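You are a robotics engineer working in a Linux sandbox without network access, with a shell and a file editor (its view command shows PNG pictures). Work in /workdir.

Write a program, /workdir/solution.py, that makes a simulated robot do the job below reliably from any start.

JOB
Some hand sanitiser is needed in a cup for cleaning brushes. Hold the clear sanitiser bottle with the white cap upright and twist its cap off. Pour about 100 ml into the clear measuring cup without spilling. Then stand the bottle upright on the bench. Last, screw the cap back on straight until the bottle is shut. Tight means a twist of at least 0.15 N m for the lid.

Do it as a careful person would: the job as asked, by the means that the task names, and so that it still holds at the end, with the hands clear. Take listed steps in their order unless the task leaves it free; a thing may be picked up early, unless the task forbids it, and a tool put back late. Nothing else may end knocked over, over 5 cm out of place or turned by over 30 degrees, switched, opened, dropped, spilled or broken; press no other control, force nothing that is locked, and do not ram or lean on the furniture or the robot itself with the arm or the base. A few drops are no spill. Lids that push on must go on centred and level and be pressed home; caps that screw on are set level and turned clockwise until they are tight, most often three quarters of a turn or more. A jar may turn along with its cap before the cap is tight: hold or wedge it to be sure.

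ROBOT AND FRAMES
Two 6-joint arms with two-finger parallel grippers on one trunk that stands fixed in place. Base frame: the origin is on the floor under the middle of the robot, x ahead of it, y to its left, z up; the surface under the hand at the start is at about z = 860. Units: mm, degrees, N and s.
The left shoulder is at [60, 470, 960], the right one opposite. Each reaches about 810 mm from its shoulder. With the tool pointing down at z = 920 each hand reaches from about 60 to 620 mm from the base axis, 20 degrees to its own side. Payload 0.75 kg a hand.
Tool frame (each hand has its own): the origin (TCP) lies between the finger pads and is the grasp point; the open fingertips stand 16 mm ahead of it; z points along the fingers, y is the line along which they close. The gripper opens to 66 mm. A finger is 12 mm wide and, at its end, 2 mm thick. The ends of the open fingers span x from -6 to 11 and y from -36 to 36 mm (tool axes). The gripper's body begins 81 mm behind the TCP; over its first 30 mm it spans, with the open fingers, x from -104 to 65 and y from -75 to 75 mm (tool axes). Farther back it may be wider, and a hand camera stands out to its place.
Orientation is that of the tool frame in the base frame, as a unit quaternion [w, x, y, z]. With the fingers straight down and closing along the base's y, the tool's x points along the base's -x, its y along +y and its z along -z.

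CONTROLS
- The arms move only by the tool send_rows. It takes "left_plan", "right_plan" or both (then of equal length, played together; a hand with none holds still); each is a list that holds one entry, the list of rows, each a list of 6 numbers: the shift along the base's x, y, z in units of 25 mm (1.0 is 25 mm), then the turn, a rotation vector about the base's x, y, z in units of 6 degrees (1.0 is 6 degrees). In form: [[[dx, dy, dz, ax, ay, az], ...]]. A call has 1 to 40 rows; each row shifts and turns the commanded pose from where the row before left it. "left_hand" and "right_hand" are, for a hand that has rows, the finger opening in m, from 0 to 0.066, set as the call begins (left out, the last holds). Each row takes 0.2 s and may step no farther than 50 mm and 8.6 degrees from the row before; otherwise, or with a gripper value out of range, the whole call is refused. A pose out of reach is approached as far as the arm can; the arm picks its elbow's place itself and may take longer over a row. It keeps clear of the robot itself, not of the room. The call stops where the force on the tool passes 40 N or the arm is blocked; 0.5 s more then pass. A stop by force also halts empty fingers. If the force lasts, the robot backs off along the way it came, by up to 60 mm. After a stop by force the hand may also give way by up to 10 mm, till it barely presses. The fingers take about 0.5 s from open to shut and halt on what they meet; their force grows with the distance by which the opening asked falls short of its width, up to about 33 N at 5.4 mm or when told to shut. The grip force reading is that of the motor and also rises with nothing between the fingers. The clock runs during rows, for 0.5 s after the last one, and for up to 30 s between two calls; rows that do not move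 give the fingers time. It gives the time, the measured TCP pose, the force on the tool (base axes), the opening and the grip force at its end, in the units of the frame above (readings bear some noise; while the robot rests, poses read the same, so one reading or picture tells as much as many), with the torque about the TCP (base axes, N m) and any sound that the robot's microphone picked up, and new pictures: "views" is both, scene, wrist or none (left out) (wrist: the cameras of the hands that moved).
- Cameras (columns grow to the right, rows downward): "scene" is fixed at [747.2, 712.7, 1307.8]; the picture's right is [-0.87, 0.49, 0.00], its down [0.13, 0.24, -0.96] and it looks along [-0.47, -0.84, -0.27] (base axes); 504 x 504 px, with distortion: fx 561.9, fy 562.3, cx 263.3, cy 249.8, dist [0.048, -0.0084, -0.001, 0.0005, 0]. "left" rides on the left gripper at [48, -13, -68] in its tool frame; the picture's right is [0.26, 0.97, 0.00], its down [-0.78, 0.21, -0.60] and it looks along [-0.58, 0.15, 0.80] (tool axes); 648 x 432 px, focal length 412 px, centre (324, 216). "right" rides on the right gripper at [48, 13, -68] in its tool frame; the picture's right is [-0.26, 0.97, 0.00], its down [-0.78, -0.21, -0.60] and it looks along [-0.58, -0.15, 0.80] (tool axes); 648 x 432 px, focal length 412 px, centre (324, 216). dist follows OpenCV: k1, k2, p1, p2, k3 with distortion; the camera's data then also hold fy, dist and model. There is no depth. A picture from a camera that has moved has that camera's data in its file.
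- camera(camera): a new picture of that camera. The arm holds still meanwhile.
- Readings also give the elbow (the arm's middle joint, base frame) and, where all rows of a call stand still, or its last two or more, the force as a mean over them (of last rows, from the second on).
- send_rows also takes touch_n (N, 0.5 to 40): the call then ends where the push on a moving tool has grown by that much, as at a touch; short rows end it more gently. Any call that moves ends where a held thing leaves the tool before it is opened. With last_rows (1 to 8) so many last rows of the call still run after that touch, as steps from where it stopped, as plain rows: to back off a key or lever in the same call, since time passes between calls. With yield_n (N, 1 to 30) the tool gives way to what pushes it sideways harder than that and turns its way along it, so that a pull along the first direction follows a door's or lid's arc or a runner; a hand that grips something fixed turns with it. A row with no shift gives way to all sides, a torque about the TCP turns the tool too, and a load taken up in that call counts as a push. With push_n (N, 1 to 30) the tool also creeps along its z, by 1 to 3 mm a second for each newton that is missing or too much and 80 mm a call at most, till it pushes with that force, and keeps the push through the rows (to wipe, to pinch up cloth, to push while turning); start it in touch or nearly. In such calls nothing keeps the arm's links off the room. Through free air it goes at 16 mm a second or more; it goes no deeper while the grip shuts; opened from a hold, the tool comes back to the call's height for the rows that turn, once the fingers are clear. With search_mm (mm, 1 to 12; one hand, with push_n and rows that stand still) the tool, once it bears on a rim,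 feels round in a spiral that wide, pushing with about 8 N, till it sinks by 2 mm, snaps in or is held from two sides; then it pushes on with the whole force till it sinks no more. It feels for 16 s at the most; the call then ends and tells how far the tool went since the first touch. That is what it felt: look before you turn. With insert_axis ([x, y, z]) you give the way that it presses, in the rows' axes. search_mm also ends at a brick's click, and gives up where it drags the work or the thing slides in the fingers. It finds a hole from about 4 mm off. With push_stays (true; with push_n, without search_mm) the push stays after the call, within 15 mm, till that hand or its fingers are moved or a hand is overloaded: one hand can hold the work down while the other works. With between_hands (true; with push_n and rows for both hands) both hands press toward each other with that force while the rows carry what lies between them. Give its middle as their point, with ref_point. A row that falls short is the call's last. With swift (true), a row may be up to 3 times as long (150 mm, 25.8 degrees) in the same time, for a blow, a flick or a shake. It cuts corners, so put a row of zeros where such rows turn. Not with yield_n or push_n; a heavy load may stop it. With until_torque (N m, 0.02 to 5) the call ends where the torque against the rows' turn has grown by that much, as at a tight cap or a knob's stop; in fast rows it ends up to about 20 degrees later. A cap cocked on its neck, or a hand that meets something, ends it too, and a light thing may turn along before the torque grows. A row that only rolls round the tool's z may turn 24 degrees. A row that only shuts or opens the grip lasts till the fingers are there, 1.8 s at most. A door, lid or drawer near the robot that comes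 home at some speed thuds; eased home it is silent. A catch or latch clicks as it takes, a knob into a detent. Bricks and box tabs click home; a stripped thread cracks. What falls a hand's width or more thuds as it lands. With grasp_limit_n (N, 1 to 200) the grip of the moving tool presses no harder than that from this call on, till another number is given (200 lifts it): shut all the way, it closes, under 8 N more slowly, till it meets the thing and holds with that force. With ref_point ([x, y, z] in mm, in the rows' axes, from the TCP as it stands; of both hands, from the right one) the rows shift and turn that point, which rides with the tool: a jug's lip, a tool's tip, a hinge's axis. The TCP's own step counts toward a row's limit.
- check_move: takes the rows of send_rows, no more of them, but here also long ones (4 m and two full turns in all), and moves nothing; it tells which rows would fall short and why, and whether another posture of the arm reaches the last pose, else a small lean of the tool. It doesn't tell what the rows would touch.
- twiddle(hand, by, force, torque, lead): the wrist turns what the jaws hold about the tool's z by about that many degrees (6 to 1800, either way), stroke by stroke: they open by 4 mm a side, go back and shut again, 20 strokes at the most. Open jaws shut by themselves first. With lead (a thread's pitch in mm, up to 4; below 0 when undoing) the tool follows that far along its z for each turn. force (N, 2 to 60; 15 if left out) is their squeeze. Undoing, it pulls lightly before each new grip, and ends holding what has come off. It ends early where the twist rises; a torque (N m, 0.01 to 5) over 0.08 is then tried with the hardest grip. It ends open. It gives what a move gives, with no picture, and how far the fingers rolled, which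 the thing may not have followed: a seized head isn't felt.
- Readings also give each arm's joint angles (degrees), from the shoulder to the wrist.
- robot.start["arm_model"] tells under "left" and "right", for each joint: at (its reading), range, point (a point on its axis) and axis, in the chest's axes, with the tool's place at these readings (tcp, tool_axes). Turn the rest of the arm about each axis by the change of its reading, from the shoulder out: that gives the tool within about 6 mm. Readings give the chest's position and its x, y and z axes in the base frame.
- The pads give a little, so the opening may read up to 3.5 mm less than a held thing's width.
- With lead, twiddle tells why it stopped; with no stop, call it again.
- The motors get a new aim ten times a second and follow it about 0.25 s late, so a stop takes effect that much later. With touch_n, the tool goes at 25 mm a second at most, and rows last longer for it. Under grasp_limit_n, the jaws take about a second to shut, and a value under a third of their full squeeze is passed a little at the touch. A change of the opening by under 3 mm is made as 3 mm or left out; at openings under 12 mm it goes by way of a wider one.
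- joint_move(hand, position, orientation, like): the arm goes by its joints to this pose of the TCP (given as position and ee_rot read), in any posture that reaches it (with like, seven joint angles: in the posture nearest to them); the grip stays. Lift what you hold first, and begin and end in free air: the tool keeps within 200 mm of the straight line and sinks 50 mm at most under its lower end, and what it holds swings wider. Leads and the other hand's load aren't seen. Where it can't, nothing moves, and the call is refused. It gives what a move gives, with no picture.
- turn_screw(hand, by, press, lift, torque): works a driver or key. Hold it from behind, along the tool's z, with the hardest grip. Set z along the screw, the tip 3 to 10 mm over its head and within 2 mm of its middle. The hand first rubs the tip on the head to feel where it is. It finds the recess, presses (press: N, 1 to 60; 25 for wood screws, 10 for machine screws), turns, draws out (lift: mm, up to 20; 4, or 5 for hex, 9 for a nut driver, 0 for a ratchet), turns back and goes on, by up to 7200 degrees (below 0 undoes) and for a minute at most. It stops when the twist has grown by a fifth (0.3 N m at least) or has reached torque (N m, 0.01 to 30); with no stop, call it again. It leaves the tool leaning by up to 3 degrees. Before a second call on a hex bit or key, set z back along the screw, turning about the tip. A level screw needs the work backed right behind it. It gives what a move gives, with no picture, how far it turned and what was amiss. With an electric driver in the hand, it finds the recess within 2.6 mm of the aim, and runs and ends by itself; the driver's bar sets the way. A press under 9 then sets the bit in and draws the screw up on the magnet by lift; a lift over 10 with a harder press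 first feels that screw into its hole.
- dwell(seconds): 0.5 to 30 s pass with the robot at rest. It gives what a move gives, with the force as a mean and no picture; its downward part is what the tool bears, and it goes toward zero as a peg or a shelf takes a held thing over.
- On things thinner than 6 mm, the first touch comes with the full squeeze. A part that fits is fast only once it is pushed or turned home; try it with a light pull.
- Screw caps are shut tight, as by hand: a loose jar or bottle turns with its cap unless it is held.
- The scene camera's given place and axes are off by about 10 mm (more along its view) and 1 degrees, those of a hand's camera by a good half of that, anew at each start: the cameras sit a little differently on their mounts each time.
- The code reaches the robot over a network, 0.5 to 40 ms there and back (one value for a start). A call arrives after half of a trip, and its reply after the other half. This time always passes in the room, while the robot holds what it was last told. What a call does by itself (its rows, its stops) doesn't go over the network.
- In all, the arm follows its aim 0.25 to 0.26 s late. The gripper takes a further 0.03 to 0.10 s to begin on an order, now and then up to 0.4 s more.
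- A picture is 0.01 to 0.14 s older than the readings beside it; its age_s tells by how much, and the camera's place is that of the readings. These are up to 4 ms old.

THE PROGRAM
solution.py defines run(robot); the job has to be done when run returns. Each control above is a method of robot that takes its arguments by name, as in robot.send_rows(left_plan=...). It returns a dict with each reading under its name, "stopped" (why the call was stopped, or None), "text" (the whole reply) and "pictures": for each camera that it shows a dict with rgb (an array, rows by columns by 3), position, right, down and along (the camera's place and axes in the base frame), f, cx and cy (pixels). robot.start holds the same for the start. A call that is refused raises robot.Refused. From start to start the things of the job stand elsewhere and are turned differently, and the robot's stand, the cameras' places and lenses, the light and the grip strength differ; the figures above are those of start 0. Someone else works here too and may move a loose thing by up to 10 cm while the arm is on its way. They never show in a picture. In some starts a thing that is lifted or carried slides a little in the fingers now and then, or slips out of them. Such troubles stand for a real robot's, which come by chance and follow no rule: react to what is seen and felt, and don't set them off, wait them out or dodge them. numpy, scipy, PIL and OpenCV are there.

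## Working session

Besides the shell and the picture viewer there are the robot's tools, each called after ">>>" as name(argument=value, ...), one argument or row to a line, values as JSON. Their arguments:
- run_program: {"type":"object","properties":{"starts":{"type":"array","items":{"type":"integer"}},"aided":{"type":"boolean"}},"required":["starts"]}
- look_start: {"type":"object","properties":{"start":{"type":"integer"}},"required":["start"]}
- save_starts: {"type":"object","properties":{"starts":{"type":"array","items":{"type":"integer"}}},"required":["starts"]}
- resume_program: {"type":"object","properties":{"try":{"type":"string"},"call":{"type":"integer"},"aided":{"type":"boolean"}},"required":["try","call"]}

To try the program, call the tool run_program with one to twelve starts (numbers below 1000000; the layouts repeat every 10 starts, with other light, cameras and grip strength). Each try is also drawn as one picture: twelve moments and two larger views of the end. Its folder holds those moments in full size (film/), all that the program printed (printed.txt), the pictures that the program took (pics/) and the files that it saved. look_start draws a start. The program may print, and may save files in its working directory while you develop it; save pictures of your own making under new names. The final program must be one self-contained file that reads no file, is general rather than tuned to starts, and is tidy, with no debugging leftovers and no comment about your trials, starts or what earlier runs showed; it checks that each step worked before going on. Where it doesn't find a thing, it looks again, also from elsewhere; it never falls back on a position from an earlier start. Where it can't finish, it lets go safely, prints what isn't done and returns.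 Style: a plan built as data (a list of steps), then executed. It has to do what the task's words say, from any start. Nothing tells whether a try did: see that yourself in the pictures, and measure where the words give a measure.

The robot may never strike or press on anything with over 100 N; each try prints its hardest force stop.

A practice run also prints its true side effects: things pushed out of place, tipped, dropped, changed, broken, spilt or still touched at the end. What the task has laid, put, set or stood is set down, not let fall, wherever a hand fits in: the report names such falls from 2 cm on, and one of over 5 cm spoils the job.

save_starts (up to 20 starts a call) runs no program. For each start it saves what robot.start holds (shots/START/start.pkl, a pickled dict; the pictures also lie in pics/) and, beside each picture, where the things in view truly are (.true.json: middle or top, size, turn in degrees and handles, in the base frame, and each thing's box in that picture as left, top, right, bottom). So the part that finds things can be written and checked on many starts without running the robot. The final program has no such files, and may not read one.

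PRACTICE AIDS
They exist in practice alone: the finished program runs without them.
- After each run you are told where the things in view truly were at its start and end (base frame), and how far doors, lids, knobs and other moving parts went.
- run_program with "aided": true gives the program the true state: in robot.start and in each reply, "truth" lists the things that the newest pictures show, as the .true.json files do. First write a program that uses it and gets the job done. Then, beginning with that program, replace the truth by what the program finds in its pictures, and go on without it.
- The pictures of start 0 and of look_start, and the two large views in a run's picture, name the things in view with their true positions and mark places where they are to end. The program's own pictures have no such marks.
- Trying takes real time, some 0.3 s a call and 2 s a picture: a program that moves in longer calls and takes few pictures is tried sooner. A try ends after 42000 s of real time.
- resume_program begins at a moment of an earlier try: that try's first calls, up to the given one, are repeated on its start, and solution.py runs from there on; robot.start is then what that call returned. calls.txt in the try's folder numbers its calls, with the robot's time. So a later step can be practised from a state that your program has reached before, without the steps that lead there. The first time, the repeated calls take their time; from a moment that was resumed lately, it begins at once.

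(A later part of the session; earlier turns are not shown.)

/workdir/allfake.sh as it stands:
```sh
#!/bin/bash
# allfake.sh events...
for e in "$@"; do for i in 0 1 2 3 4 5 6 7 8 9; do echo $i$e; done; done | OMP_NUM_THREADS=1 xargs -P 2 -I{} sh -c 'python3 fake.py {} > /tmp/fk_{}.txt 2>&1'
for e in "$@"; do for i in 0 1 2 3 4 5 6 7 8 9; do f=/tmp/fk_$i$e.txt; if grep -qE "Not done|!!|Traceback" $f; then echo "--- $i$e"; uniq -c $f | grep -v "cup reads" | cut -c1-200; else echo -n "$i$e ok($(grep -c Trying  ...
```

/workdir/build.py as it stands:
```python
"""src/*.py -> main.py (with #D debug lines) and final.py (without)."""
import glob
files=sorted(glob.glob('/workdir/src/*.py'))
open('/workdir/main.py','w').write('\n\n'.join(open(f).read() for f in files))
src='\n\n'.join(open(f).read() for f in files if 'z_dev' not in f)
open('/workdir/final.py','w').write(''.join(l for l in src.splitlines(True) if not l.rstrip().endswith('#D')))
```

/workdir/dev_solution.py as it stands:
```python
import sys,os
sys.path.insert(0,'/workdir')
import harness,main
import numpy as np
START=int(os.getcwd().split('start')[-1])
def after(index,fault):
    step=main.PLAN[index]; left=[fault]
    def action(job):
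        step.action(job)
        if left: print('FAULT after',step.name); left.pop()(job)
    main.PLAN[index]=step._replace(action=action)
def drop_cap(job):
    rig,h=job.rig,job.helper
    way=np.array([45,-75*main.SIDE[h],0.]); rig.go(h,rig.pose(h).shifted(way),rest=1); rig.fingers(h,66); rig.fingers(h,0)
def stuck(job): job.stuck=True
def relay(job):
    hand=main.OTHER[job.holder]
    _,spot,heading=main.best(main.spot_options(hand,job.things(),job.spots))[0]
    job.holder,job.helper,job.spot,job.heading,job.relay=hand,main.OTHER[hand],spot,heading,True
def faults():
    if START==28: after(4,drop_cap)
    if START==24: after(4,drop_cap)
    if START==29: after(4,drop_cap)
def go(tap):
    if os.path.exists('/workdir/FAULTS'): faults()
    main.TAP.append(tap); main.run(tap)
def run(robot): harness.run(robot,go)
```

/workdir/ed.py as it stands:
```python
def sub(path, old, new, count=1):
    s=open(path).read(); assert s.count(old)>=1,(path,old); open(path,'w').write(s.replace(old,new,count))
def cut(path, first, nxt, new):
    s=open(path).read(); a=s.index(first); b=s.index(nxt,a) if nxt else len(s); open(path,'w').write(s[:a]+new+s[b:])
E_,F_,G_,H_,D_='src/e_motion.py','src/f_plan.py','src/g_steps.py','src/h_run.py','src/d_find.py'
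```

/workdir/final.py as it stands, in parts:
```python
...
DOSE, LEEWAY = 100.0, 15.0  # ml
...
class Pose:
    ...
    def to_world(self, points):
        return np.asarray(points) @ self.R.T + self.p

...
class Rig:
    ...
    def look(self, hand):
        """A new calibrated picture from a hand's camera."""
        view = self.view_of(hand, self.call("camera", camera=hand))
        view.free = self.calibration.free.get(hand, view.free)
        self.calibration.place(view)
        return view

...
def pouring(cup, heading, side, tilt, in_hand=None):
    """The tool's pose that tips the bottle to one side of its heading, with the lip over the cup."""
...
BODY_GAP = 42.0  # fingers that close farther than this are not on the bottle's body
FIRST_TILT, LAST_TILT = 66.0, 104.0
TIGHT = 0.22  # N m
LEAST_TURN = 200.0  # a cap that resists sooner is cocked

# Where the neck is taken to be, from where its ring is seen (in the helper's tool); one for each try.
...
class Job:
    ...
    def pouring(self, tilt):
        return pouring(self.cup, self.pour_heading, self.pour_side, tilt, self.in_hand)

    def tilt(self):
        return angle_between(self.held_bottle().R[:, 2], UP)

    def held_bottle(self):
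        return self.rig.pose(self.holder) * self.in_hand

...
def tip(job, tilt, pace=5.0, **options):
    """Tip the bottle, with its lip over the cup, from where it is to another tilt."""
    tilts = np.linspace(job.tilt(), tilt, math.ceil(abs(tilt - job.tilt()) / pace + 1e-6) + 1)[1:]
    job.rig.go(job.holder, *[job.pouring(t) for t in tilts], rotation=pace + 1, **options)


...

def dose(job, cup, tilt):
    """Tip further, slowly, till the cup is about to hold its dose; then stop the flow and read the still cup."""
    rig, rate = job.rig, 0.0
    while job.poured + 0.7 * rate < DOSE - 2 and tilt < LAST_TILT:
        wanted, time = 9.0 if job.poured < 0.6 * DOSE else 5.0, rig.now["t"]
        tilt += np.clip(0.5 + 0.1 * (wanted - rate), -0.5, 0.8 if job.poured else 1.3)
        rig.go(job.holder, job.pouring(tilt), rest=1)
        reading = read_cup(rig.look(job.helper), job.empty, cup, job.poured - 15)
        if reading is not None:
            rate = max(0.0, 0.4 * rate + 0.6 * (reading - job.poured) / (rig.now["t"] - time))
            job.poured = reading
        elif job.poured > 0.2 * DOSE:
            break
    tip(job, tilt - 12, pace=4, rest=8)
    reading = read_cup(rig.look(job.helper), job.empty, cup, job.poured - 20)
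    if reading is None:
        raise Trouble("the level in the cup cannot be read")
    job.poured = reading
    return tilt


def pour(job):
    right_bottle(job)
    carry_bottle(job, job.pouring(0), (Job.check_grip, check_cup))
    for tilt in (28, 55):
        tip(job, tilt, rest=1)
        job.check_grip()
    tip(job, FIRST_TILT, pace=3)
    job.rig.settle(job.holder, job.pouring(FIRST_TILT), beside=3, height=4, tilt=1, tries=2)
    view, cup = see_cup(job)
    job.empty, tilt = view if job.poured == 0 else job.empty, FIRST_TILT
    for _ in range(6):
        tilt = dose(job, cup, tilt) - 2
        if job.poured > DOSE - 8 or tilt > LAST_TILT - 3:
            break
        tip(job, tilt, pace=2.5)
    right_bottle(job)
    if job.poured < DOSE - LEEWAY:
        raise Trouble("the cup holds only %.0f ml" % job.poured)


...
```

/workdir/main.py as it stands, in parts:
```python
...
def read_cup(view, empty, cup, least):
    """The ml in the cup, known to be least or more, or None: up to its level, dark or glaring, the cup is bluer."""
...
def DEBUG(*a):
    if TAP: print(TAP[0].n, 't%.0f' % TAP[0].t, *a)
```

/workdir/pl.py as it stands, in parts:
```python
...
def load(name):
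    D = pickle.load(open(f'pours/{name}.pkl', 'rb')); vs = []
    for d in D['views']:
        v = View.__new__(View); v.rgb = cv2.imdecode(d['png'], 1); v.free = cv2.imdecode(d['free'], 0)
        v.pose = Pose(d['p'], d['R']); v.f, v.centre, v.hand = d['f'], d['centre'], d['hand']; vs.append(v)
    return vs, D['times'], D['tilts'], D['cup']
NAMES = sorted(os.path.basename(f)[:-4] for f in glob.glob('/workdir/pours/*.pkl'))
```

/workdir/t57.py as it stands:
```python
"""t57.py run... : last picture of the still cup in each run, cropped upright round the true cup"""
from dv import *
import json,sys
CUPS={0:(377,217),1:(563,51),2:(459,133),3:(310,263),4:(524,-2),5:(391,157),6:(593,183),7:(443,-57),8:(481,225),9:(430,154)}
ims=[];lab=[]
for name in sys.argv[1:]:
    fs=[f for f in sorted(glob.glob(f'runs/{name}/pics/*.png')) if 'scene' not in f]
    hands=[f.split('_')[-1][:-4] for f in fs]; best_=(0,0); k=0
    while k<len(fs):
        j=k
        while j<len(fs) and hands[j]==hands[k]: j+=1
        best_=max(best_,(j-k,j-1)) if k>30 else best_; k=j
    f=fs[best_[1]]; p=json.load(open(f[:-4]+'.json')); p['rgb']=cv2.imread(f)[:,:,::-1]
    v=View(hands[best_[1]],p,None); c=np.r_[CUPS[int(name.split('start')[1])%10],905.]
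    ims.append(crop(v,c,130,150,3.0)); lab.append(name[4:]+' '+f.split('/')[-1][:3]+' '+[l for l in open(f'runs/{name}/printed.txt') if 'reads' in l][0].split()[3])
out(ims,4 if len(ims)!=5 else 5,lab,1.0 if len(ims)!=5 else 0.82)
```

View /workdir/view/a.png

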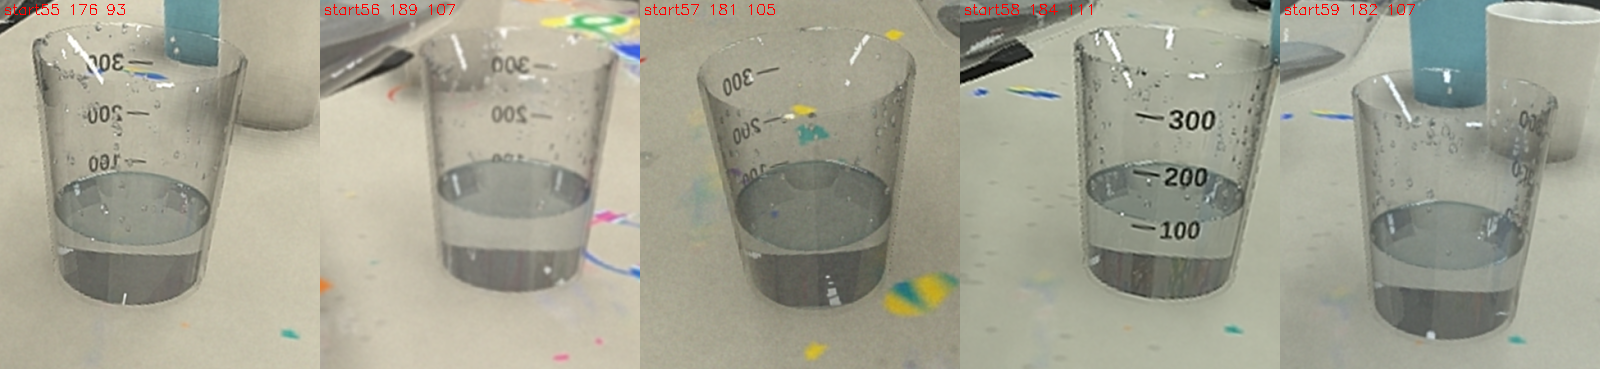

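View /workdir/runs/019_start55/film.png

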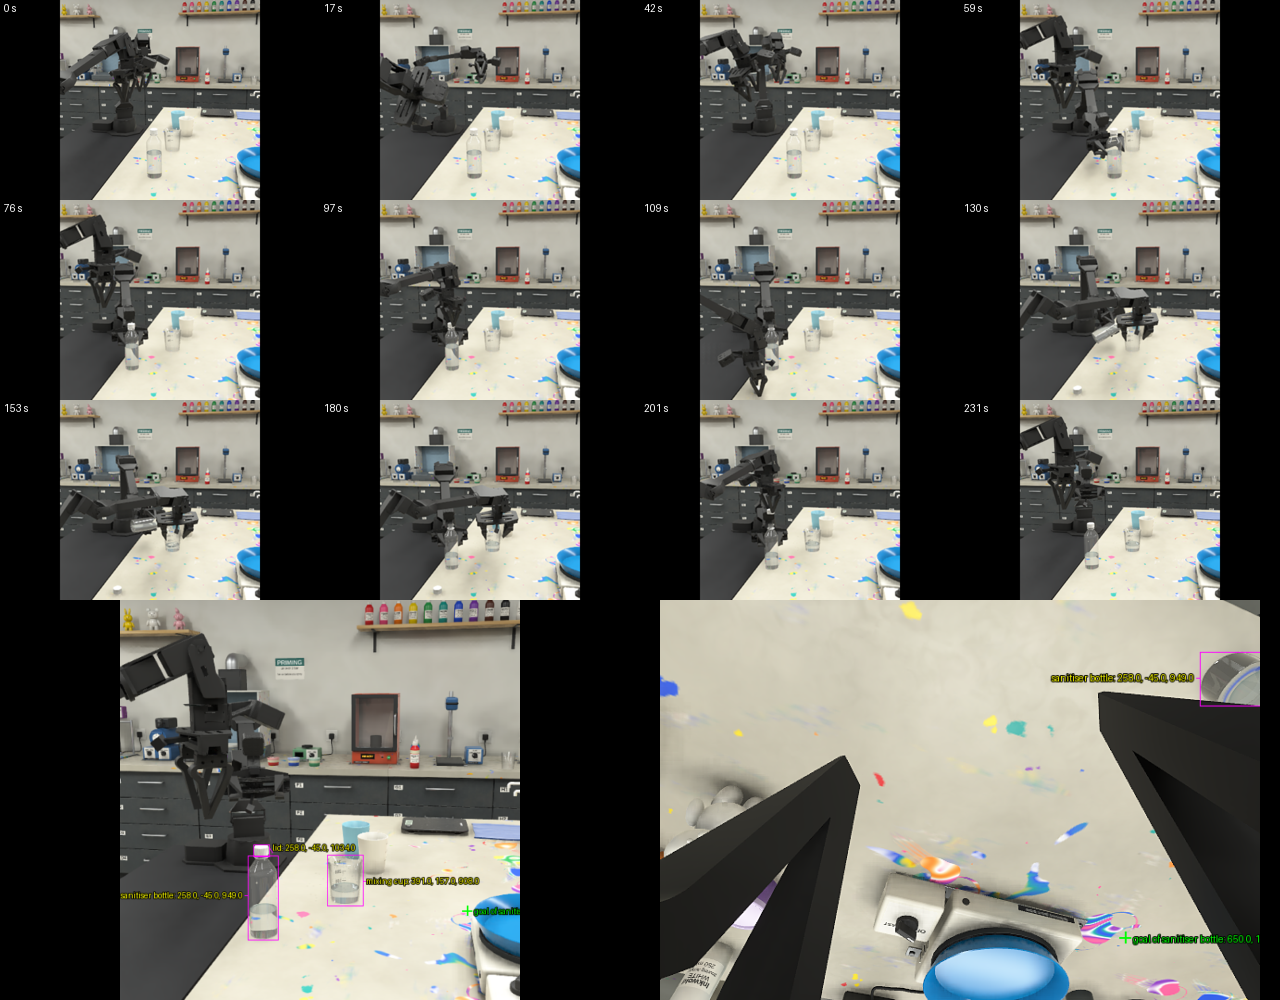

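```bash
cd /workdir
cat pourset.py pl.py; for r in 012_start21 012_start22 012_start23 012_start31 012_start32 016_start23 016_start25 016_start27 017_start28; do echo $r; grep -E " (dose|still) " runs/$r/out.txt | awk '{ if ($3=="dose") printf "%s:%s/%s ", $2,$4,$6; else printf " [still %s]\n", $4}'; done
```

```text
"""dev: gather the watching camera's pour pictures of each run -> pours/NAME.pkl"""
import sys, re, json, glob, os, pickle
from dv import *
os.makedirs('pours', exist_ok=True)
class PicRun:
    """A run without a log, rebuilt from its pics and the saved start."""
    def __init__(s, name):
        s.name = name; start = pickle.load(open('shots/%s/start.pkl' % name.split('start')[1], 'rb'))
        s.rig = Rig(type('R', (), {'start': start})); s.cal = C = s.rig.calibration
        s.files = [(int(os.path.basename(f)[:3]), os.path.basename(f)[4:-4], f) for f in sorted(glob.glob(f'runs/{name}/pics/*.png')) if 'scene' not in f]
        s.near = {h: s.rig.joints(h) for h in SIDE}
        f = f'runs/{name}/cal.pkl'
        s.survey = [s.view(k) for k in range(14)]
        if os.path.exists(f):
            C.errors, C.free, C.lift, st, s.good = pickle.load(open(f, 'rb'))
            for v, k in zip(s.survey, st): v.stray = k; v.free = C.free[v.hand]; C.place(v)
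        else:
            C.add(s.survey); s.good = C.solve(); pickle.dump((C.errors, C.free, C.lift, [v.stray for v in s.survey], s.good), open(f, 'wb'))
    def view(s, k):
        n, hand, f = s.files[k]; p = json.load(open(f[:-3] + 'json')); p['rgb'] = cv2.imread(f)[:, :, ::-1]
        v = View(hand, p, None); v.n = n
        v.joints = joints_for(hand, v.read * s.cal.mounts[hand].inverse())
        v.free = s.cal.free.get(hand, v.free); s.cal.place(v); return v
def slim(v):
    return dict(png=cv2.imencode('.png', v.rgb)[1], p=v.pose.p, R=v.pose.R, f=v.f, centre=v.centre, free=cv2.imencode('.png', v.free)[1], hand=v.hand)
CUPS = {0:(377,217),1:(563,51),2:(459,133),3:(310,263),4:(524,-2),5:(391,157),6:(593,183),7:(443,-57),8:(481,225),9:(430,154)}
def longest_still(items):
    """longest run of consecutive pictures of one camera that does not move"""
    best_, cur = [], []
    for k, (hand, p) in enumerate(items):
        if cur and items[cur[-1]][0] == hand and np.linalg.norm(items[cur[-1]][1] - p) < 1.5: cur.append(k)
        else: cur = [k]
        if len(cur) > len(best_): best_ = list(cur)
    return best_
def build(name):
    start = int(name.split('start')[1]); near = np.r_[CUPS[start % 10], 860.]
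    if os.path.exists(f'runs/{name}/log.pkl'):
        R = Run(name); ns = [n for n in range(len(R.L)) if R.L[n][0] == 'camera']
        items = [(list(R.L[n][2]['pictures'])[0], np.array(list(R.L[n][2]['pictures'].values())[0]['position'])) for n in ns]
        ks = longest_still(items); views = [R.view(ns[k]) for k in ks]; times = [R.nows[ns[k]]['t'] for k in ks]
        tilts = [angle_between(R.at(ns[k]).pose(OTHER[views[0].hand]).R[:, 0], -UP) for k in ks]
    elif glob.glob(f'runs/{name}/pics/*.png'):
        R = PicRun(name); items = [(h, np.array(json.load(open(f[:-3] + 'json'))['position'])) for n, h, f in R.files]
        ks = longest_still(items); views = [R.view(k) for k in ks]
        T = [float(l.split()[1]) for l in open(f'runs/{name}/calls.txt') if 'camera' in l]; times = [T[k - 2] for k in ks]; tilts = None
    else: return
    if len(ks) < 10: return print(name, 'no pour')
    cup = locate([views[0]], CUP, near, 40)
    if cup is None: return print(name, 'no cup')
    cup = locate([views[0]], CUP, np.r_[cup[:2], 860], 8)
    pickle.dump(dict(views=[slim(v) for v in views], times=times, tilts=tilts, cup=cup), open(f'pours/{name}.pkl', 'wb'))
    print(name, len(views), cup, 'good', R.good, flush=True)
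if __name__ == '__main__':
    for pat in sys.argv[1:]:
        for name in runs(pat):
            if not os.path.exists(f'pours/{name}.pkl'):
                try: build(name)
                except Exception as e: print(name, 'ERR', repr(e))
"""dev: load pour sets"""
import pickle, glob, os
from dv import *
def load(name):
    D = pickle.load(open(f'pours/{name}.pkl', 'rb')); vs = []
    for d in D['views']:
        v = View.__new__(View); v.rgb = cv2.imdecode(d['png'], 1); v.free = cv2.imdecode(d['free'], 0)
        v.pose = Pose(d['p'], d['R']); v.f, v.centre, v.hand = d['f'], d['centre'], d['hand']; vs.append(v)
    return vs, D['times'], D['tilts'], D['cup']
NAMES = sorted(os.path.basename(f)[:-4] for f in glob.glob('/workdir/pours/*.pkl'))
012_start21
t150:67.3/None t151:68.6/None t152:69.9/None t153:71.2/None t154:72.5/None t155:73.8/None t156:75.1/None t157:76.4/None t158:77.7/None t159:79.0/None t160:80.3/None t161:81.6/None t162:82.9/None t163:84.2/None t164:85.5/None t165:86.8/None t166:88.1/None t167:89.4/41 t168:90.2/56 t169:90.7/None t170:91.1/None t171:91.6/98  [still 106.14071188607129]
012_start22
t127:67.3/None t128:68.6/None t129:69.9/None t130:71.2/None t131:72.5/None t132:73.8/None t133:75.1/None t134:76.4/None t135:77.7/None t136:79.0/None t137:80.3/None t138:81.6/None t139:82.9/None t140:84.2/None t141:85.5/None t142:86.8/None t143:88.1/8 t144:88.9/8 t145:89.7/12 t146:90.5/39 t147:90.2/38 t148:91.0/42 t149:91.8/43 t150:92.6/None t151:93.4/None t152:94.2/76 t153:94.4/94  [still 99.96966121875809]
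012_start23
t140:67.3/None t141:68.6/None t142:69.9/None t143:71.2/None t144:72.5/None t145:73.8/None t146:75.1/None t147:76.4/None t148:77.7/None t149:79.0/None t150:80.3/None t151:81.6/None t152:82.9/None t153:84.2/None t154:85.5/None t155:86.8/None t156:88.1/21 t157:88.9/35 t158:89.4/51 t159:89.5/68 t160:89.3/67 t161:90.1/78 t162:90.3/83 t163:90.7/84 t164:91.3/96  [still 97.33970849813001]
012_start31
t129:67.3/None t130:68.6/None t131:69.9/None t132:71.2/None t133:72.5/None t134:73.8/None t135:75.1/None t136:76.4/None t137:77.7/None t138:79.0/None t139:80.3/None t140:81.6/None t141:82.9/None t142:84.2/None t143:85.5/None t144:86.8/None t145:88.1/None t146:89.4/36 t147:90.2/None t148:91.0/None t149:91.8/None  [still 98.21537550972866]
012_start32
t124:67.3/None t125:68.6/None t126:69.9/None t127:71.2/None t128:72.5/None t129:73.8/None t130:75.1/None t132:76.4/None t133:77.7/None t134:79.0/None t135:80.3/None t136:81.6/None t137:82.9/None t138:84.2/None t139:85.5/None t140:86.8/None t141:88.1/None t142:89.4/None t143:90.7/42 t144:91.5/46 t145:92.3/58 t146:92.9/80 t147:92.4/90  [still 99.09202623252702]
016_start23
t134:67.3/None t135:68.6/None t136:69.9/None t137:71.2/None t138:72.5/None t139:73.8/None t140:75.1/None t141:76.4/None t142:77.7/None t143:79.0/None t144:80.3/None t144:81.6/None t146:82.9/None t146:84.2/None t148:85.5/None t148:86.8/6 t149:87.6/17 t150:88.2/26 t151:88.7/39 t152:89.0/47 t153:89.4/57 t154:89.8/62 t155:90.1/74 t156:90.1/74 t157:90.7/72 t158:91.5/83 t159:91.9/91 t160:92.1/95  [still 103.49005484267146]
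016_start25
t179:67.3/None t180:68.6/None t181:69.9/None t182:71.2/None t183:72.5/None t184:73.8/None t185:75.1/None t186:76.4/None t187:77.7/None t188:79.0/None t189:80.3/None t190:81.6/None t191:82.9/None t192:84.2/None t193:85.5/6 t194:86.3/17 t195:86.8/30 t196:87.2/38 t197:87.7/49 t198:88.1/59 t199:88.4/76 t200:88.0/67 t201:88.8/79 t202:89.1/79 t203:89.8/90 t204:90.1/83 t205:90.9/100  [still 105.2561715932847]
016_start27
t186:67.3/None t187:68.6/None t188:69.9/None t189:71.2/None t190:72.5/None t191:73.8/None t192:75.1/None t192:76.4/None t194:77.7/None t194:79.0/None t195:80.3/None t196:81.6/None t197:82.9/None t198:84.2/None t199:85.5/None t200:86.8/None t201:88.1/11 t202:88.9/19 t203:89.5/33 t204:89.7/41 t205:90.1/51 t206:90.5/62 t207:90.4/62 t208:90.9/69 t209:91.3/67 t210:92.1/72 t211:92.8/81 t212:93.1/95  [still 96.46502464549789]
017_start28
t146:67.3/None t147:68.6/None t148:69.9/None t149:71.2/None t150:72.5/None t151:73.8/None t152:75.1/None t153:76.4/None t154:77.7/None t155:79.0/None t156:80.3/None t157:81.6/None t158:82.9/None t159:84.2/None t160:85.5/None t161:86.8/8 t162:87.6/17 t163:88.3/26 t164:88.9/38 t165:89.3/51 t166:89.5/56 t167:90.2/62 t168:90.5/74 t169:90.6/77 t170:91.0/76 t172:91.8/96  [still 92.97610977997351]
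```

>>> save_starts(
  starts=[50,51,52,53,54,55,56,57,58,59],
)

```text
shots/50: start.pkl, pics/000_scene.true.json, pics/000_right.true.json, pics/000_left.true.json
shots/51: start.pkl, pics/000_scene.true.json, pics/000_right.true.json, pics/000_left.true.json
shots/52: start.pkl, pics/000_scene.true.json, pics/000_right.true.json, pics/000_left.true.json
shots/53: start.pkl, pics/000_scene.true.json, pics/000_right.true.json, pics/000_left.true.json
shots/54: start.pkl, pics/000_scene.true.json, pics/000_right.true.json, pics/000_left.true.json
shots/55: start.pkl, pics/000_scene.true.json, pics/000_right.true.json, pics/000_left.true.json
shots/56: start.pkl, pics/000_scene.true.json, pics/000_right.true.json, pics/000_left.true.json
shots/57: start.pkl, pics/000_scene.true.json, pics/000_right.true.json, pics/000_left.true.json
shots/58: start.pkl, pics/000_scene.true.json, pics/000_right.true.json, pics/000_left.true.json
shots/59: start.pkl, pics/000_scene.true.json, pics/000_right.true.json, pics/000_left.true.json
```

```bash
cd /workdir && (OMP_NUM_THREADS=1 python3 pourset.py '018_*' & OMP_NUM_THREADS=1 python3 pourset.py '019_*'; wait) && cat > t58.py <<'EOF'
from pl import *
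for name in NAMES:
    if name[:3] not in ('018','019'): continue
    vs,T,_,cup=load(name); p=0; s=''
    # the empty view is the last one before the quick succession
    dt=np.diff(T); k0=next(k for k in range(len(dt)) if (dt[k:k+6]<1.3).all() or (dt[k+1:k+7]<1.3).all() and dt[k]<2)
    for k in range(k0+1,len(vs)):
        r=read_cup(vs[k],vs[k0],cup,p-15-5*(T[k]-T[k-1]>2))
        if r is not None: p=r
        if p: s+=(' |%.1fs| '%(T[k]-T[k-1]) if T[k]-T[k-1]>1.6 else ' ')+('%.0f'%r if r is not None else '-')
    print(name,s)
EOF
python3 t58.py
```

```text
019_start55 28 [393.8 160.1 862.7] good 1824
018_start50 26 [371.3 218.7 860. ] good 1654
018_start51 29 [565.   46.  859.5] good 1279
019_start56 30 [599.7 181.7 858.9] good 1659
018_start52 30 [454.8 131.3 860. ] good 1517
019_start57 28 [446.3 -58.1 860.8] good 1445
018_start53 31 [307.  258.9 858.8] good 1331
019_start58 29 [484.5 226.6 859.1] good 1249
018_start54 29 [525.9   2.5 861.1] good 2124
019_start59 31 [435.1 158.  860.2] good 1626
018_start50  17 26 36 47 51 56 69 77 76 93 |2.7s| 93
018_start51  3 15 28 36 41 46 56 64 71 76 84 86 90 93 |3.0s| 105
018_start52  8 22 39 47 47 57 57 69 77 86 86 91 100 |2.8s| 105
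018_start53  12 30 39 38 51 52 64 71 76 77 88 93 100 |2.9s| 107
018_start54  3 17 34 36 51 54 59 66 79 84 84 95 |2.7s| 102
019_start55  8 22 34 36 49 61 59 69 72 74 91 |2.8s| 93
019_start56  5 2 22 30 47 49 49 51 66 71 84 86 90 86 102 |2.7s| 107
019_start57  17 28 38 44 51 59 66 76 74 90 90 102 |2.8s| 105
019_start58  2 19 22 28 41 44 56 76 74 81 81 83 88 98 |2.8s| 105
019_start59  8 14 20 31 41 52 61 66 71 76 79 86 88 95 |2.9s| 105
```

```bash
cd /workdir && OMP_NUM_THREADS=1 python3 pourset.py '01[467]_*' '012_*' 2>&1 | tail -5; cat > t59.py <<'EOF'
from pl import *
rows={}
for name in NAMES:
    if name[:3]<'012': continue
    vs,T,_,cup=load(name); p=0; seq=[]
    dt=np.diff(T)
    try: k0=next(k for k in range(len(dt)) if (dt[k:k+6]<1.3).all() or (dt[k+1:k+7]<1.3).all() and dt[k]<2)
    except StopIteration: continue
    for k in range(k0+1,len(vs)):
        r=read_cup(vs[k],vs[k0],cup,p-15-5*(T[k]-T[k-1]>2))
        if r is not None: p=r
        seq.append((T[k],r))
        if T[k]-T[k-1]>2.2 and p: break
    rows[name]=seq; print(name,' '.join('%.0f'%r if r else '-' for t,r in seq[-12:]),'%.1f'%(seq[-1][0]-seq[-2][0]))
pickle.dump(rows,open('pours_seq.pkl','wb'))
EOF
python3 t59.py
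```

```text
016_start28 no pour
017_start24 30 [524.9   2.4 860.4] good 1826
017_start28 28 [486.2 224.  859.5] good 1414
017_start29 no pour
012_start30 no pour
012_start21 - - - 2 19 30 47 62 79 84 96 105 3.0
012_start22 - 12 20 34 41 44 46 61 66 74 90 98 3.0
012_start23 - 5 22 34 51 59 66 69 77 84 90 96 2.8
012_start24 - - 5 2 23 38 59 71 86 95 93 98 2.8
012_start25 9 26 36 44 49 44 57 69 71 91 95 100 2.8
012_start29 20 36 39 41 46 46 62 74 79 81 95 100 2.8
012_start31 - - - - 2 12 23 43 61 74 83 98 3.0
012_start32 - - - - 14 17 36 52 64 79 88 95 3.1
013_start40 5 17 31 44 57 56 64 77 79 83 88 96 2.7
014_start41 - - - - - - - 14 26 36 47 57 2.8
014_start42 - - 3 12 25 43 52 64 76 81 93 102 3.0
014_start45 12 28 39 47 49 54 66 72 77 81 90 91 2.8
014_start46 - - - 9 30 41 51 64 79 81 90 98 3.0
016_start23 31 43 51 61 66 77 77 76 86 95 98 107 2.8
016_start25 30 38 49 59 76 67 79 79 90 83 100 105 3.0
016_start27 19 33 41 51 62 62 69 67 72 81 93 96 2.8
017_start24 22 25 43 47 56 57 76 76 76 88 100 105 3.0
017_start28 3 14 22 34 46 52 59 69 74 71 93 90 2.8
018_start50 - 17 26 36 47 51 56 69 77 76 93 93 2.7
018_start51 36 41 46 56 64 71 76 84 86 90 93 105 3.0
018_start52 39 47 47 57 57 69 77 86 86 91 100 105 2.8
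018_start53 39 38 51 52 64 71 76 77 88 93 100 107 2.9
018_start54 17 34 36 51 54 59 66 79 84 84 95 102 2.7
019_start55 8 22 34 36 49 61 59 69 72 74 91 93 2.8
019_start56 47 49 49 51 66 71 84 86 90 86 102 107 2.7
019_start57 28 38 44 51 59 66 76 74 90 90 102 105 2.8
019_start58 28 41 44 56 76 74 81 81 83 88 98 105 2.8
019_start59 31 41 52 61 66 71 76 79 86 88 95 105 2.9
```

```bash
cd /workdir && cat > t60.py <<'EOF'
import pickle,numpy as np
R=pickle.load(open('pours_seq.pkl','rb')); R.pop('014_start41')
def run(seq,a,b):
    lv=rate=0.0; t0=seq[0][0]-1
    for t,r in seq[:-1]:
        if r is not None:
            dt=t-t0; lv+=rate*dt; e=r-lv; lv+=a*e; rate=max(0,rate+b*e/dt)
        t0=t
    return lv,rate
F=np.array([s[-1][1] for s in R.values()])
def old(seq):
    p=rate=0
    for (t0,_),(t,r) in zip(seq,seq[1:-1]):
        if r is not None: rate=max(0,.4*rate+.6*(r-p)/(t-t0)); p=r
    return p,rate
X=np.array([old(s) for s in R.values()]); e=F-X[:,0]-0.7*X[:,1]; print('old',e.mean(),e.std())
for w in (0.35,0.5,0.65):
  for wr in (0.25,0.4,0.6,1):
    out=[]
    for s in R.values():
        p=rate=0
        for (t0,_),(t,r) in zip(s,s[1:-1]):
            if r is not None: d=w*(r-p); rate=max(0,(1-wr)*rate+wr*d/(t-t0)); p+=d
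        out.append((p,rate))
    X=np.array(out); A=np.c_[np.ones(len(F)),X[:,1]]; c=np.linalg.lstsq(A,F-X[:,0],rcond=None)[0]; k=(F-X[:,0])@X[:,1]/(X[:,1]@X[:,1])
    print(w,wr,'const+rate',c.round(2),(F-X[:,0]-A@c).std().round(2),'| rate only',k.round(2),(F-X[:,0]-k*X[:,1]).std().round(2),'rate',X[:,1].mean().round(1),X[:,1].std().round(1))
m=np.array([(s[-2][1]+s[-3][1])/2 for s in R.values()]); print('mean2',(F-m).mean(),(F-m).std())
EOF
python3 t60.py
```

```text
old 0.3025950195631926 4.839082477464667
0.35 0.25 const+rate [-0.8   3.06] 3.55 | rate only 2.95 3.56 rate 7.1 1.2
0.35 0.4 const+rate [4.5 2.2] 3.3 | rate only 2.77 3.44 rate 7.5 1.7
0.35 0.6 const+rate [5.97 1.98] 3.26 | rate only 2.72 3.55 rate 7.6 1.9
0.35 1 const+rate [9.16 1.5 ] 4.01 | rate only 2.58 4.56 rate 8.0 2.0
0.5 0.25 const+rate [3.91 1.45] 3.27 | rate only 1.97 3.35 rate 7.3 1.4
0.5 0.4 const+rate [5.92 1.13] 3.18 | rate only 1.86 3.48 rate 7.6 2.0
0.5 0.6 const+rate [6.67 1.02] 3.23 | rate only 1.82 3.64 rate 7.7 2.1
0.5 1 const+rate [10.59  0.48] 3.7 | rate only 1.66 4.66 rate 8.3 2.4
0.65 0.25 const+rate [5.09 0.79] 3.2 | rate only 1.45 3.36 rate 7.4 1.5
0.65 0.4 const+rate [6.25 0.61] 3.2 | rate only 1.37 3.54 rate 7.7 2.0
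0.65 0.6 const+rate [7.56 0.43] 3.29 | rate only 1.33 3.82 rate 7.9 2.2
0.65 1 const+rate [11.22 -0.03] 3.42 | rate only 1.12 4.88 rate 8.7 3.0
mean2 11.413551190985787 3.2408556302783067
```

```bash
cd /workdir && cat > t61.py <<'EOF'
import numpy as np
class P:
    def __init__(s,rs):
        s.rs=rs; s.on=rs.uniform(80,87); s.k=rs.uniform(9,12.5); s.tau=rs.uniform(2.2,3.2); s.v=s.cup=s.flow=0; s.th=66; s.hist=[0]*5; s.t=0
    def go(s,to,T,jit=0.22):
        to+=s.rs.normal()*jit; a=s.th
        for i in range(int(T*10)):
            s.th+=np.clip((to-s.th)*0.3,-1.7,1.7); h=max(0,s.k*(s.th-s.on)-s.v); f=h/s.tau*min(1,(h/20)**0.5); s.v+=f*0.1; s.hist.append(s.v); s.t+=0.1
    def read(s,n=4.0):
        v=s.hist[-5]; f=(s.hist[-5]-s.hist[max(-15,-len(s.hist))]); return None if v<5 else v+s.rs.normal()*min(n,1.8+0.4*f)
def old(p):
    poured=0;tilt=66;n=0
    for _ in range(6):
        rate=0;n+=1
        while poured+0.7*rate<98 and tilt<104:
            w=9 if poured<60 else 5; tilt+=np.clip(0.5+0.1*(w-rate),-0.5,0.8 if poured else 1.3); p.go(tilt,1); r=p.read()
            if r is not None: rate=max(0,.4*rate+.6*(r-poured)); poured=r
        p.go(tilt,0.3,0);p.go(tilt-12,2.5); poured=p.read(); tilt-=2
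        if poured>92: break
        p.go(tilt,1.5)
    return p.v,n,p.t
def new(p,slow=3.5,sw=50,fb=0.05,k=2,thr=100,acc=95,wr=0.3):
    poured=0;tilt=66;n=0
    for _ in range(6):
        rate=0;n+=1
        while poured+k*rate<thr and tilt<104:
            w=8 if poured<sw else slow; tilt+=min(0.1*w+fb*(w-rate),0.8) if poured else 1.3; p.go(tilt,1); r=p.read()
            if r is not None: g=.5*(r-poured); rate=max(0,(1-wr)*rate+wr*g); poured+=g
        p.go(tilt,0.3,0);p.go(tilt-12,2.5); poured=p.read(); tilt-=2
        if poured>acc: break
        p.go(tilt,1.5)
    return p.v,n,p.t
def ev(name,f,**kw):
    X=np.array([f(P(np.random.RandomState(i)),**kw) for i in range(400)]); print(name,kw,'mean %.1f sd %.1f min %.0f max %.0f topups %.2f t %.0f'%(X[:,0].mean(),X[:,0].std(),X[:,0].min(),X[:,0].max(),X[:,1].mean()-1,X[:,2].mean()))
ev('old',old)
for kw in ({},dict(slow=3),dict(slow=3,sw=40),dict(slow=3,thr=101),dict(slow=3,k=1.7),dict(slow=2.5,sw=55,k=1.7),dict(slow=3,k=1.7,thr=99),dict(slow=4,k=1.8)): ev('new',new,**kw)
EOF
python3 t61.py
```

```text
old {} mean 100.2 sd 4.2 min 90 max 112 topups 0.11 t 33
new {} mean 100.9 sd 3.6 min 93 max 113 topups 0.23 t 36
new {'slow': 3} mean 100.2 sd 3.2 min 92 max 110 topups 0.13 t 37
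new {'slow': 3, 'sw': 40} mean 100.7 sd 2.8 min 93 max 109 topups 0.05 t 38
new {'slow': 3, 'thr': 101} mean 101.2 sd 3.4 min 92 max 111 topups 0.07 t 37
new {'slow': 3, 'k': 1.7} mean 101.1 sd 3.2 min 92 max 111 topups 0.07 t 37
new {'slow': 2.5, 'sw': 55, 'k': 1.7} mean 100.8 sd 2.8 min 93 max 110 topups 0.07 t 38
new {'slow': 3, 'k': 1.7, 'thr': 99} mean 99.9 sd 3.1 min 92 max 110 topups 0.10 t 37
new {'slow': 4, 'k': 1.8} mean 101.0 sd 3.5 min 93 max 112 topups 0.17 t 34
```

```bash
cd /workdir && cat > p20.py <<'EOF'
from ed import *
cut(G_,'def dose(','    tip(job, tilt - 12','''def dose(job, cup, tilt):
    """Tip further, slowly, till the cup is about to hold its dose; then stop the flow and read the still cup."""
    rig, rate = job.rig, 0.0
    while job.poured + AFTERFLOW * rate < DOSE and tilt < LAST_TILT:
        wanted, time = FAST_FLOW if job.poured < 0.45 * DOSE else SLOW_FLOW, rig.now["t"]
        tilt += min(0.15 * wanted - 0.05 * rate, 0.8) if job.poured else 1.3
        rig.go(job.holder, job.pouring(tilt), rest=1)
        reading = read_cup(rig.look(job.helper), job.empty, cup, job.poured - 15)
        DEBUG('dose %.1f %.1f' % (tilt, job.tilt()), reading and round(reading), '%.1f' % rate, job.held_bottle().to_world([0, 0, 178]) - cup)  #D
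        if reading is not None:
            gain = (reading - job.poured) / 2  # smoothed, since the level sloshes
            rate = max(0.0, 0.7 * rate + 0.3 * gain / (rig.now["t"] - time))
            job.poured += gain
        elif job.poured > 0.2 * DOSE:
            break
''')
sub(G_,'FIRST_TILT, LAST_TILT = 66.0, 104.0\n','FIRST_TILT, LAST_TILT = 66.0, 104.0\nFAST_FLOW, SLOW_FLOW = 8.0, 3.0  # ml a second\nAFTERFLOW = 1.8  # s for which the level goes on rising once the pour is ended\n')
sub(G_,'if job.poured > DOSE - 8 or','if job.poured > DOSE - 5 or')
cut('dev_solution.py','def faults():','def go(tap)','''def short_first():
    old=main.dose; first=[1]
    def dose(job,cup,tilt):
        main.DOSE=88.0 if first else 100.0; first.clear()
        try: return old(job,cup,tilt)
        finally: main.DOSE=100.0
    main.dose=dose
def faults():
    if START in (23,55): short_first()
''')
EOF
python3 p20.py && python3 build.py && awk 'length>120' final.py; ./allfake.sh ""; grep -h "vol" /tmp/fk_?.txt | cut -c1-60; cp dev_solution.py solution.py; touch FAULTS
```

```text
0 ok(0) 1 ok(0) 2 ok(0) 3 ok(0) 4 ok(0) 5 ok(0) 6 ok(0) 7 ok(0) 8 ok(0) 9 ok(0) 
0 t 220 calls 217 pics 89 cpu 11 vol 102 on True screw -2 [2
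1 t 221 calls 221 pics 91 cpu 9 vol 101 on True screw -2 [33
2 t 217 calls 218 pics 89 cpu 10 vol 102 on True screw -2 [3
3 t 215 calls 212 pics 86 cpu 8 vol 102 on True screw -2 [36
4 t 199 calls 193 pics 78 cpu 11 vol 102 on True screw -2 [ 
5 t 215 calls 213 pics 86 cpu 8 vol 102 on True screw -2 [30
6 t 224 calls 226 pics 94 cpu 6 vol 101 on True screw -2 [30
7 t 220 calls 218 pics 89 cpu 10 vol 102 on True screw -2 [3
8 t 222 calls 222 pics 92 cpu 6 vol 101 on True screw -2 [29
9 t 215 calls 215 pics 88 cpu 8 vol 102 on True screw -2 [27
```

>>> run_program(
  starts=[23,29,41,42,55,58],
  aided=false,
)

```text
start 23: the program ran to its end; ended at 252 s after 225 calls; force stops 0; side effects: none; picture: runs/021_start23/film.png
truly, at the start (base frame, mm): sanitiser bottle middle [350.0, -19.0, 949.0], turned -78.0 degrees; mixing cup middle [310.0, 263.0, 908.0], turned 20.0 degrees; pouring bench top [700.0, 150.0, 860.0], turned -90.0 degrees; lid middle [350.0, -19.0, 1033.0], turned -78.0 degrees; mixing cup middle [518.0, 420.0, 908.0], turned 90.0 degrees; cat figure middle [646.0, -469.0, 934.0], turned -104.0 degrees; sponge middle [580.0, -610.0, 876.0]
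truly, at the end (base frame, mm): sanitiser bottle middle [369.0, 138.0, 949.0], turned -71.0 degrees; mixing cup middle [310.0, 263.0, 908.0], turned 20.0 degrees; pouring bench top [700.0, 150.0, 860.0], turned -90.0 degrees; lid middle [369.0, 138.0, 1034.0], turned -20.0 degrees; mixing cup middle [518.0, 420.0, 908.0], turned 90.0 degrees; mixing cup middle [458.0, 540.0, 908.0], turned 90.0 degrees
truly, parts that move: pouring bench b one drawer slides from 0 (shut) to 400 (open) mm: 0 at the start, 0 to 0 on the way, 0 at the end; pouring bench b two drawer slides from 0 (shut) to 400 (open) mm: 0 at the start, 0 to 0 on the way, 0 at the end; pouring bench a one drawer slides from 0 (shut) to 400 (open) mm: 0 at the start, 0 to 0 on the way, 0 at the end

start 29: the program ran to its end; ended at 239 s after 219 calls; force stops 0; side effects: none; picture: runs/021_start29/film.png
truly, at the start (base frame, mm): sanitiser bottle middle [388.0, -99.0, 949.0], turned -83.0 degrees; mixing cup middle [430.0, 154.0, 908.0], turned 111.0 degrees; pouring bench top [650.0, 100.0, 860.0], turned -90.0 degrees; lid middle [388.0, -99.0, 1033.0], turned -83.0 degrees; mixing cup middle [490.0, 370.0, 908.0], turned 90.0 degrees
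truly, at the end (base frame, mm): sanitiser bottle middle [322.0, 99.0, 949.0], turned -63.0 degrees; mixing cup middle [430.0, 154.0, 908.0], turned 111.0 degrees; lid middle [322.0, 99.0, 1033.0], turned -9.0 degrees; mixing cup middle [490.0, 370.0, 908.0], turned 90.0 degrees
truly, parts that move: turntable dial turns from 0 (shut) to 120 (open) degrees: 0 at the start, 0 to 0 on the way, 0 at the end; pouring bench b one drawer slides from 0 (shut) to 400 (open) mm: 0 at the start, 0 to 0 on the way, 0 at the end; pouring turntable plate turns from 0 (shut) to 360 (open) degrees: -0 at the start, -0 to -0 on the way, -0 at the end

start 41: the program ran to its end; ended at 257 s after 234 calls; force stops 0; side effects: none; picture: runs/021_start41/film.png
truly, at the start (base frame, mm): sanitiser bottle middle [553.0, -86.0, 949.0], turned 78.0 degrees; mixing cup middle [563.0, 51.0, 908.0], turned 9.0 degrees; pouring bench top [700.0, 150.0, 860.0], turned -90.0 degrees; lid middle [553.0, -86.0, 1033.0], turned 78.0 degrees; sponge middle [580.0, -610.0, 876.0]
truly, at the end (base frame, mm): sanitiser bottle middle [325.0, 94.0, 949.0], turned 101.0 degrees; mixing cup middle [563.0, 51.0, 908.0], turned 9.0 degrees; lid middle [325.0, 94.0, 1034.0], turned 146.0 degrees
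truly, parts that move: turntable dial turns from 0 (shut) to 120 (open) degrees: 0 at the start, 0 to 0 on the way, 0 at the end; pouring turntable plate turns from 0 (shut) to 360 (open) degrees: -0 at the start, -0 to -0 on the way, -0 at the end; pouring bench b one drawer slides from 0 (shut) to 400 (open) mm: 0 at the start, 0 to 0 on the way, 0 at the end; pink paint pump slides from 0 (shut) to 22 (open) mm: -0 at the start, -0 to -0 on the way, -0 at the end; pouring bench b two drawer slides from 0 (shut) to 400 (open) mm: 0 at the start, 0 to 0 on the way, 0 at the end

start 42: the program ran to its end; ended at 273 s after 251 calls; force stops 0; side effects: none; picture: runs/021_start42/film.png
truly, at the start (base frame, mm): sanitiser bottle middle [489.0, -224.0, 949.0], turned -110.0 degrees; mixing cup middle [459.0, 133.0, 908.0], turned -71.0 degrees; pouring bench top [700.0, 200.0, 860.0], turned -90.0 degrees; lid middle [489.0, -224.0, 1033.0], turned -110.0 degrees; mixing cup middle [590.0, 426.0, 908.0], turned 90.0 degrees
truly, at the end (base frame, mm): sanitiser bottle middle [333.0, 97.0, 949.0], turned -78.0 degrees; mixing cup middle [459.0, 133.0, 908.0], turned -71.0 degrees; pouring bench top [700.0, 200.0, 860.0], turned -90.0 degrees; lid middle [333.0, 97.0, 1034.0], turned -35.0 degrees; mixing cup middle [590.0, 426.0, 908.0], turned 90.0 degrees
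truly, parts that move: turntable dial turns from 0 (shut) to 120 (open) degrees: 0 at the start, 0 to 0 on the way, 0 at the end; pouring turntable plate turns from 0 (shut) to 360 (open) degrees: -0 at the start, -0 to -0 on the way, -0 at the end; pouring bench b one drawer slides from 0 (shut) to 400 (open) mm: 0 at the start, 0 to 0 on the way, 0 at the end; pouring bench b two drawer slides from 0 (shut) to 400 (open) mm: 0 at the start, 0 to 0 on the way, 0 at the end

start 55: the program ran to its end; ended at 242 s after 225 calls; force stops 0; side effects: none; picture: runs/021_start55/film.png
truly, at the start (base frame, mm): sanitiser bottle middle [362.0, -104.0, 949.0], turned 109.0 degrees; mixing cup middle [391.0, 157.0, 908.0], turned -154.0 degrees; pouring bench top [650.0, 100.0, 860.0], turned -90.0 degrees; lid middle [362.0, -104.0, 1033.0], turned 109.0 degrees; mixing cup middle [434.0, 370.0, 908.0], turned 90.0 degrees
truly, at the end (base frame, mm): sanitiser bottle middle [263.0, -47.0, 949.0], turned 96.0 degrees; mixing cup middle [391.0, 157.0, 908.0], turned -154.0 degrees; pouring bench top [650.0, 100.0, 860.0], turned -90.0 degrees; lid middle [263.0, -47.0, 1034.0], turned 149.0 degrees
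truly, parts that move: turntable dial turns from 0 (shut) to 120 (open) degrees: 0 at the start, 0 to 0 on the way, 0 at the end; pouring turntable plate turns from 0 (shut) to 360 (open) degrees: -0 at the start, -0 to -0 on the way, -0 at the end; pouring bench b one drawer slides from 0 (shut) to 400 (open) mm: 0 at the start, 0 to 0 on the way, 0 at the end; pouring bench c one drawer slides from 0 (shut) to 400 (open) mm: 0 at the start, 0 to 0 on the way, 0 at the end

start 58: the program ran to its end; ended at 257 s after 236 calls; force stops 0; side effects: none; picture: runs/021_start58/film.png
truly, at the start (base frame, mm): sanitiser bottle middle [417.0, 29.0, 949.0], turned 51.0 degrees; mixing cup middle [481.0, 225.0, 908.0], turned 2.0 degrees; pouring bench top [700.0, 150.0, 860.0], turned -90.0 degrees; lid middle [417.0, 29.0, 1033.0], turned 51.0 degrees; cat figure middle [646.0, -469.0, 934.0], turned -104.0 degrees; sponge middle [580.0, -610.0, 876.0]
truly, at the end (base frame, mm): sanitiser bottle middle [292.0, -79.0, 949.0], turned 26.0 degrees; mixing cup middle [481.0, 225.0, 908.0], turned 2.0 degrees; pouring bench top [700.0, 150.0, 860.0], turned -90.0 degrees; lid middle [292.0, -79.0, 1034.0], turned 77.0 degrees
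truly, parts that move: pouring turntable plate turns from 0 (shut) to 360 (open) degrees: -0 at the start, -0 to -0 on the way, -0 at the end; turntable dial turns from 0 (shut) to 120 (open) degrees: 0 at the start, 0 to 0 on the way, 0 at the end; pouring bench b one drawer slides from 0 (shut) to 400 (open) mm: 0 at the start, 0 to 0 on the way, 0 at the end; pouring bench c one drawer slides from 0 (shut) to 400 (open) mm: 0 at the start, 0 to 0 on the way, 0 at the end
```

```bash
cd /workdir && rm -f FAULTS; cp bak/final_018.py solution.py; for s in 23 29 41 42 55 58; do r=021_start$s; echo $r; grep -E " (dose|still) " runs/$r/out.txt | awk '{ if ($3=="dose") {if ($6!="None"||f) {printf "%s/%s ", $4,$6; f=1}} else printf " [still %.0f]\n", $4}'; grep -E "^Trying|^The cup|^All|^Not|Trace" runs/$r/out.txt; grep " seat " runs/$r/out.txt; done
```

```text
021_start23
86.8/8 87.6/19 88.4/34 89.2/44 90.0/52 90.0/66 90.0/66 90.1/72 90.2/76 90.3/84  [still 88]
88.7/88 89.2/93 89.6/95 90.0/95 90.4/98 90.7/100  [still 96]
The cup reads 96 ml of the 100 wanted.
All steps are done.
213 t229 seat [-0.3 -0.1  3.5]
021_start29
84.2/6 85.0/8 85.8/36 86.6/47 87.4/54 88.1/62 88.1/76 88.1/81 88.1/91 88.1/90 88.2/93  [still 100]
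Trying to pour 100 ml: the bottle has slid in the fingers.
Trying to pour 100 ml: the bottle has slid in the fingers.
The cup reads 100 ml of the 100 wanted.
All steps are done.
207 t216 seat [0.2 0.5 3.1]
021_start41
88.1/11 88.9/25 89.7/34 90.5/44 91.3/52 92.1/71 92.1/77 92.0/83 92.0/88 92.0/91 92.1/93  [still 98]
Trying to screw the cap on: the cap does not sink onto the neck.
The cup reads 98 ml of the 100 wanted.
All steps are done.
209 t221 seat [-2.2  2.7 13.7]
221 t233 seat [-1.2 -0.2  3.8]
021_start42
86.8/5 87.6/14 88.4/26 89.2/43 90.0/49 90.8/62 90.8/74 90.8/79 90.8/77 90.9/91 91.0/88 91.1/91 91.3/90 91.6/90 91.9/96 92.2/102  [still 107]
Trying to stand the bottle where both hands reach it: the bottle has slid in the fingers.
The cup reads 107 ml of the 100 wanted.
All steps are done.
238 t249 seat [ 0.  -0.1  3.7]
021_start55
88.1/20 88.9/33 89.7/49 90.5/57 90.5/67 90.5/67 90.5/77 90.5/88  [still 90]
89.0/90 89.4/90 89.9/90 90.3/95 90.7/96 91.1/98 91.5/102  [still 105]
The cup reads 105 ml of the 100 wanted.
All steps are done.
213 t219 seat [-0.4 -0.1  4.1]
021_start58
84.2/6 85.0/17 85.8/26 86.6/43 87.4/49 88.2/66 88.2/72 88.2/81 88.2/90 88.2/88 88.3/90 88.4/96  [still 100]
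Trying to stand the bottle where both hands reach it: the bottle has slid in the fingers.
The cup reads 100 ml of the 100 wanted.
All steps are done.
224 t233 seat [-0.5 -0.1  4.2]
```

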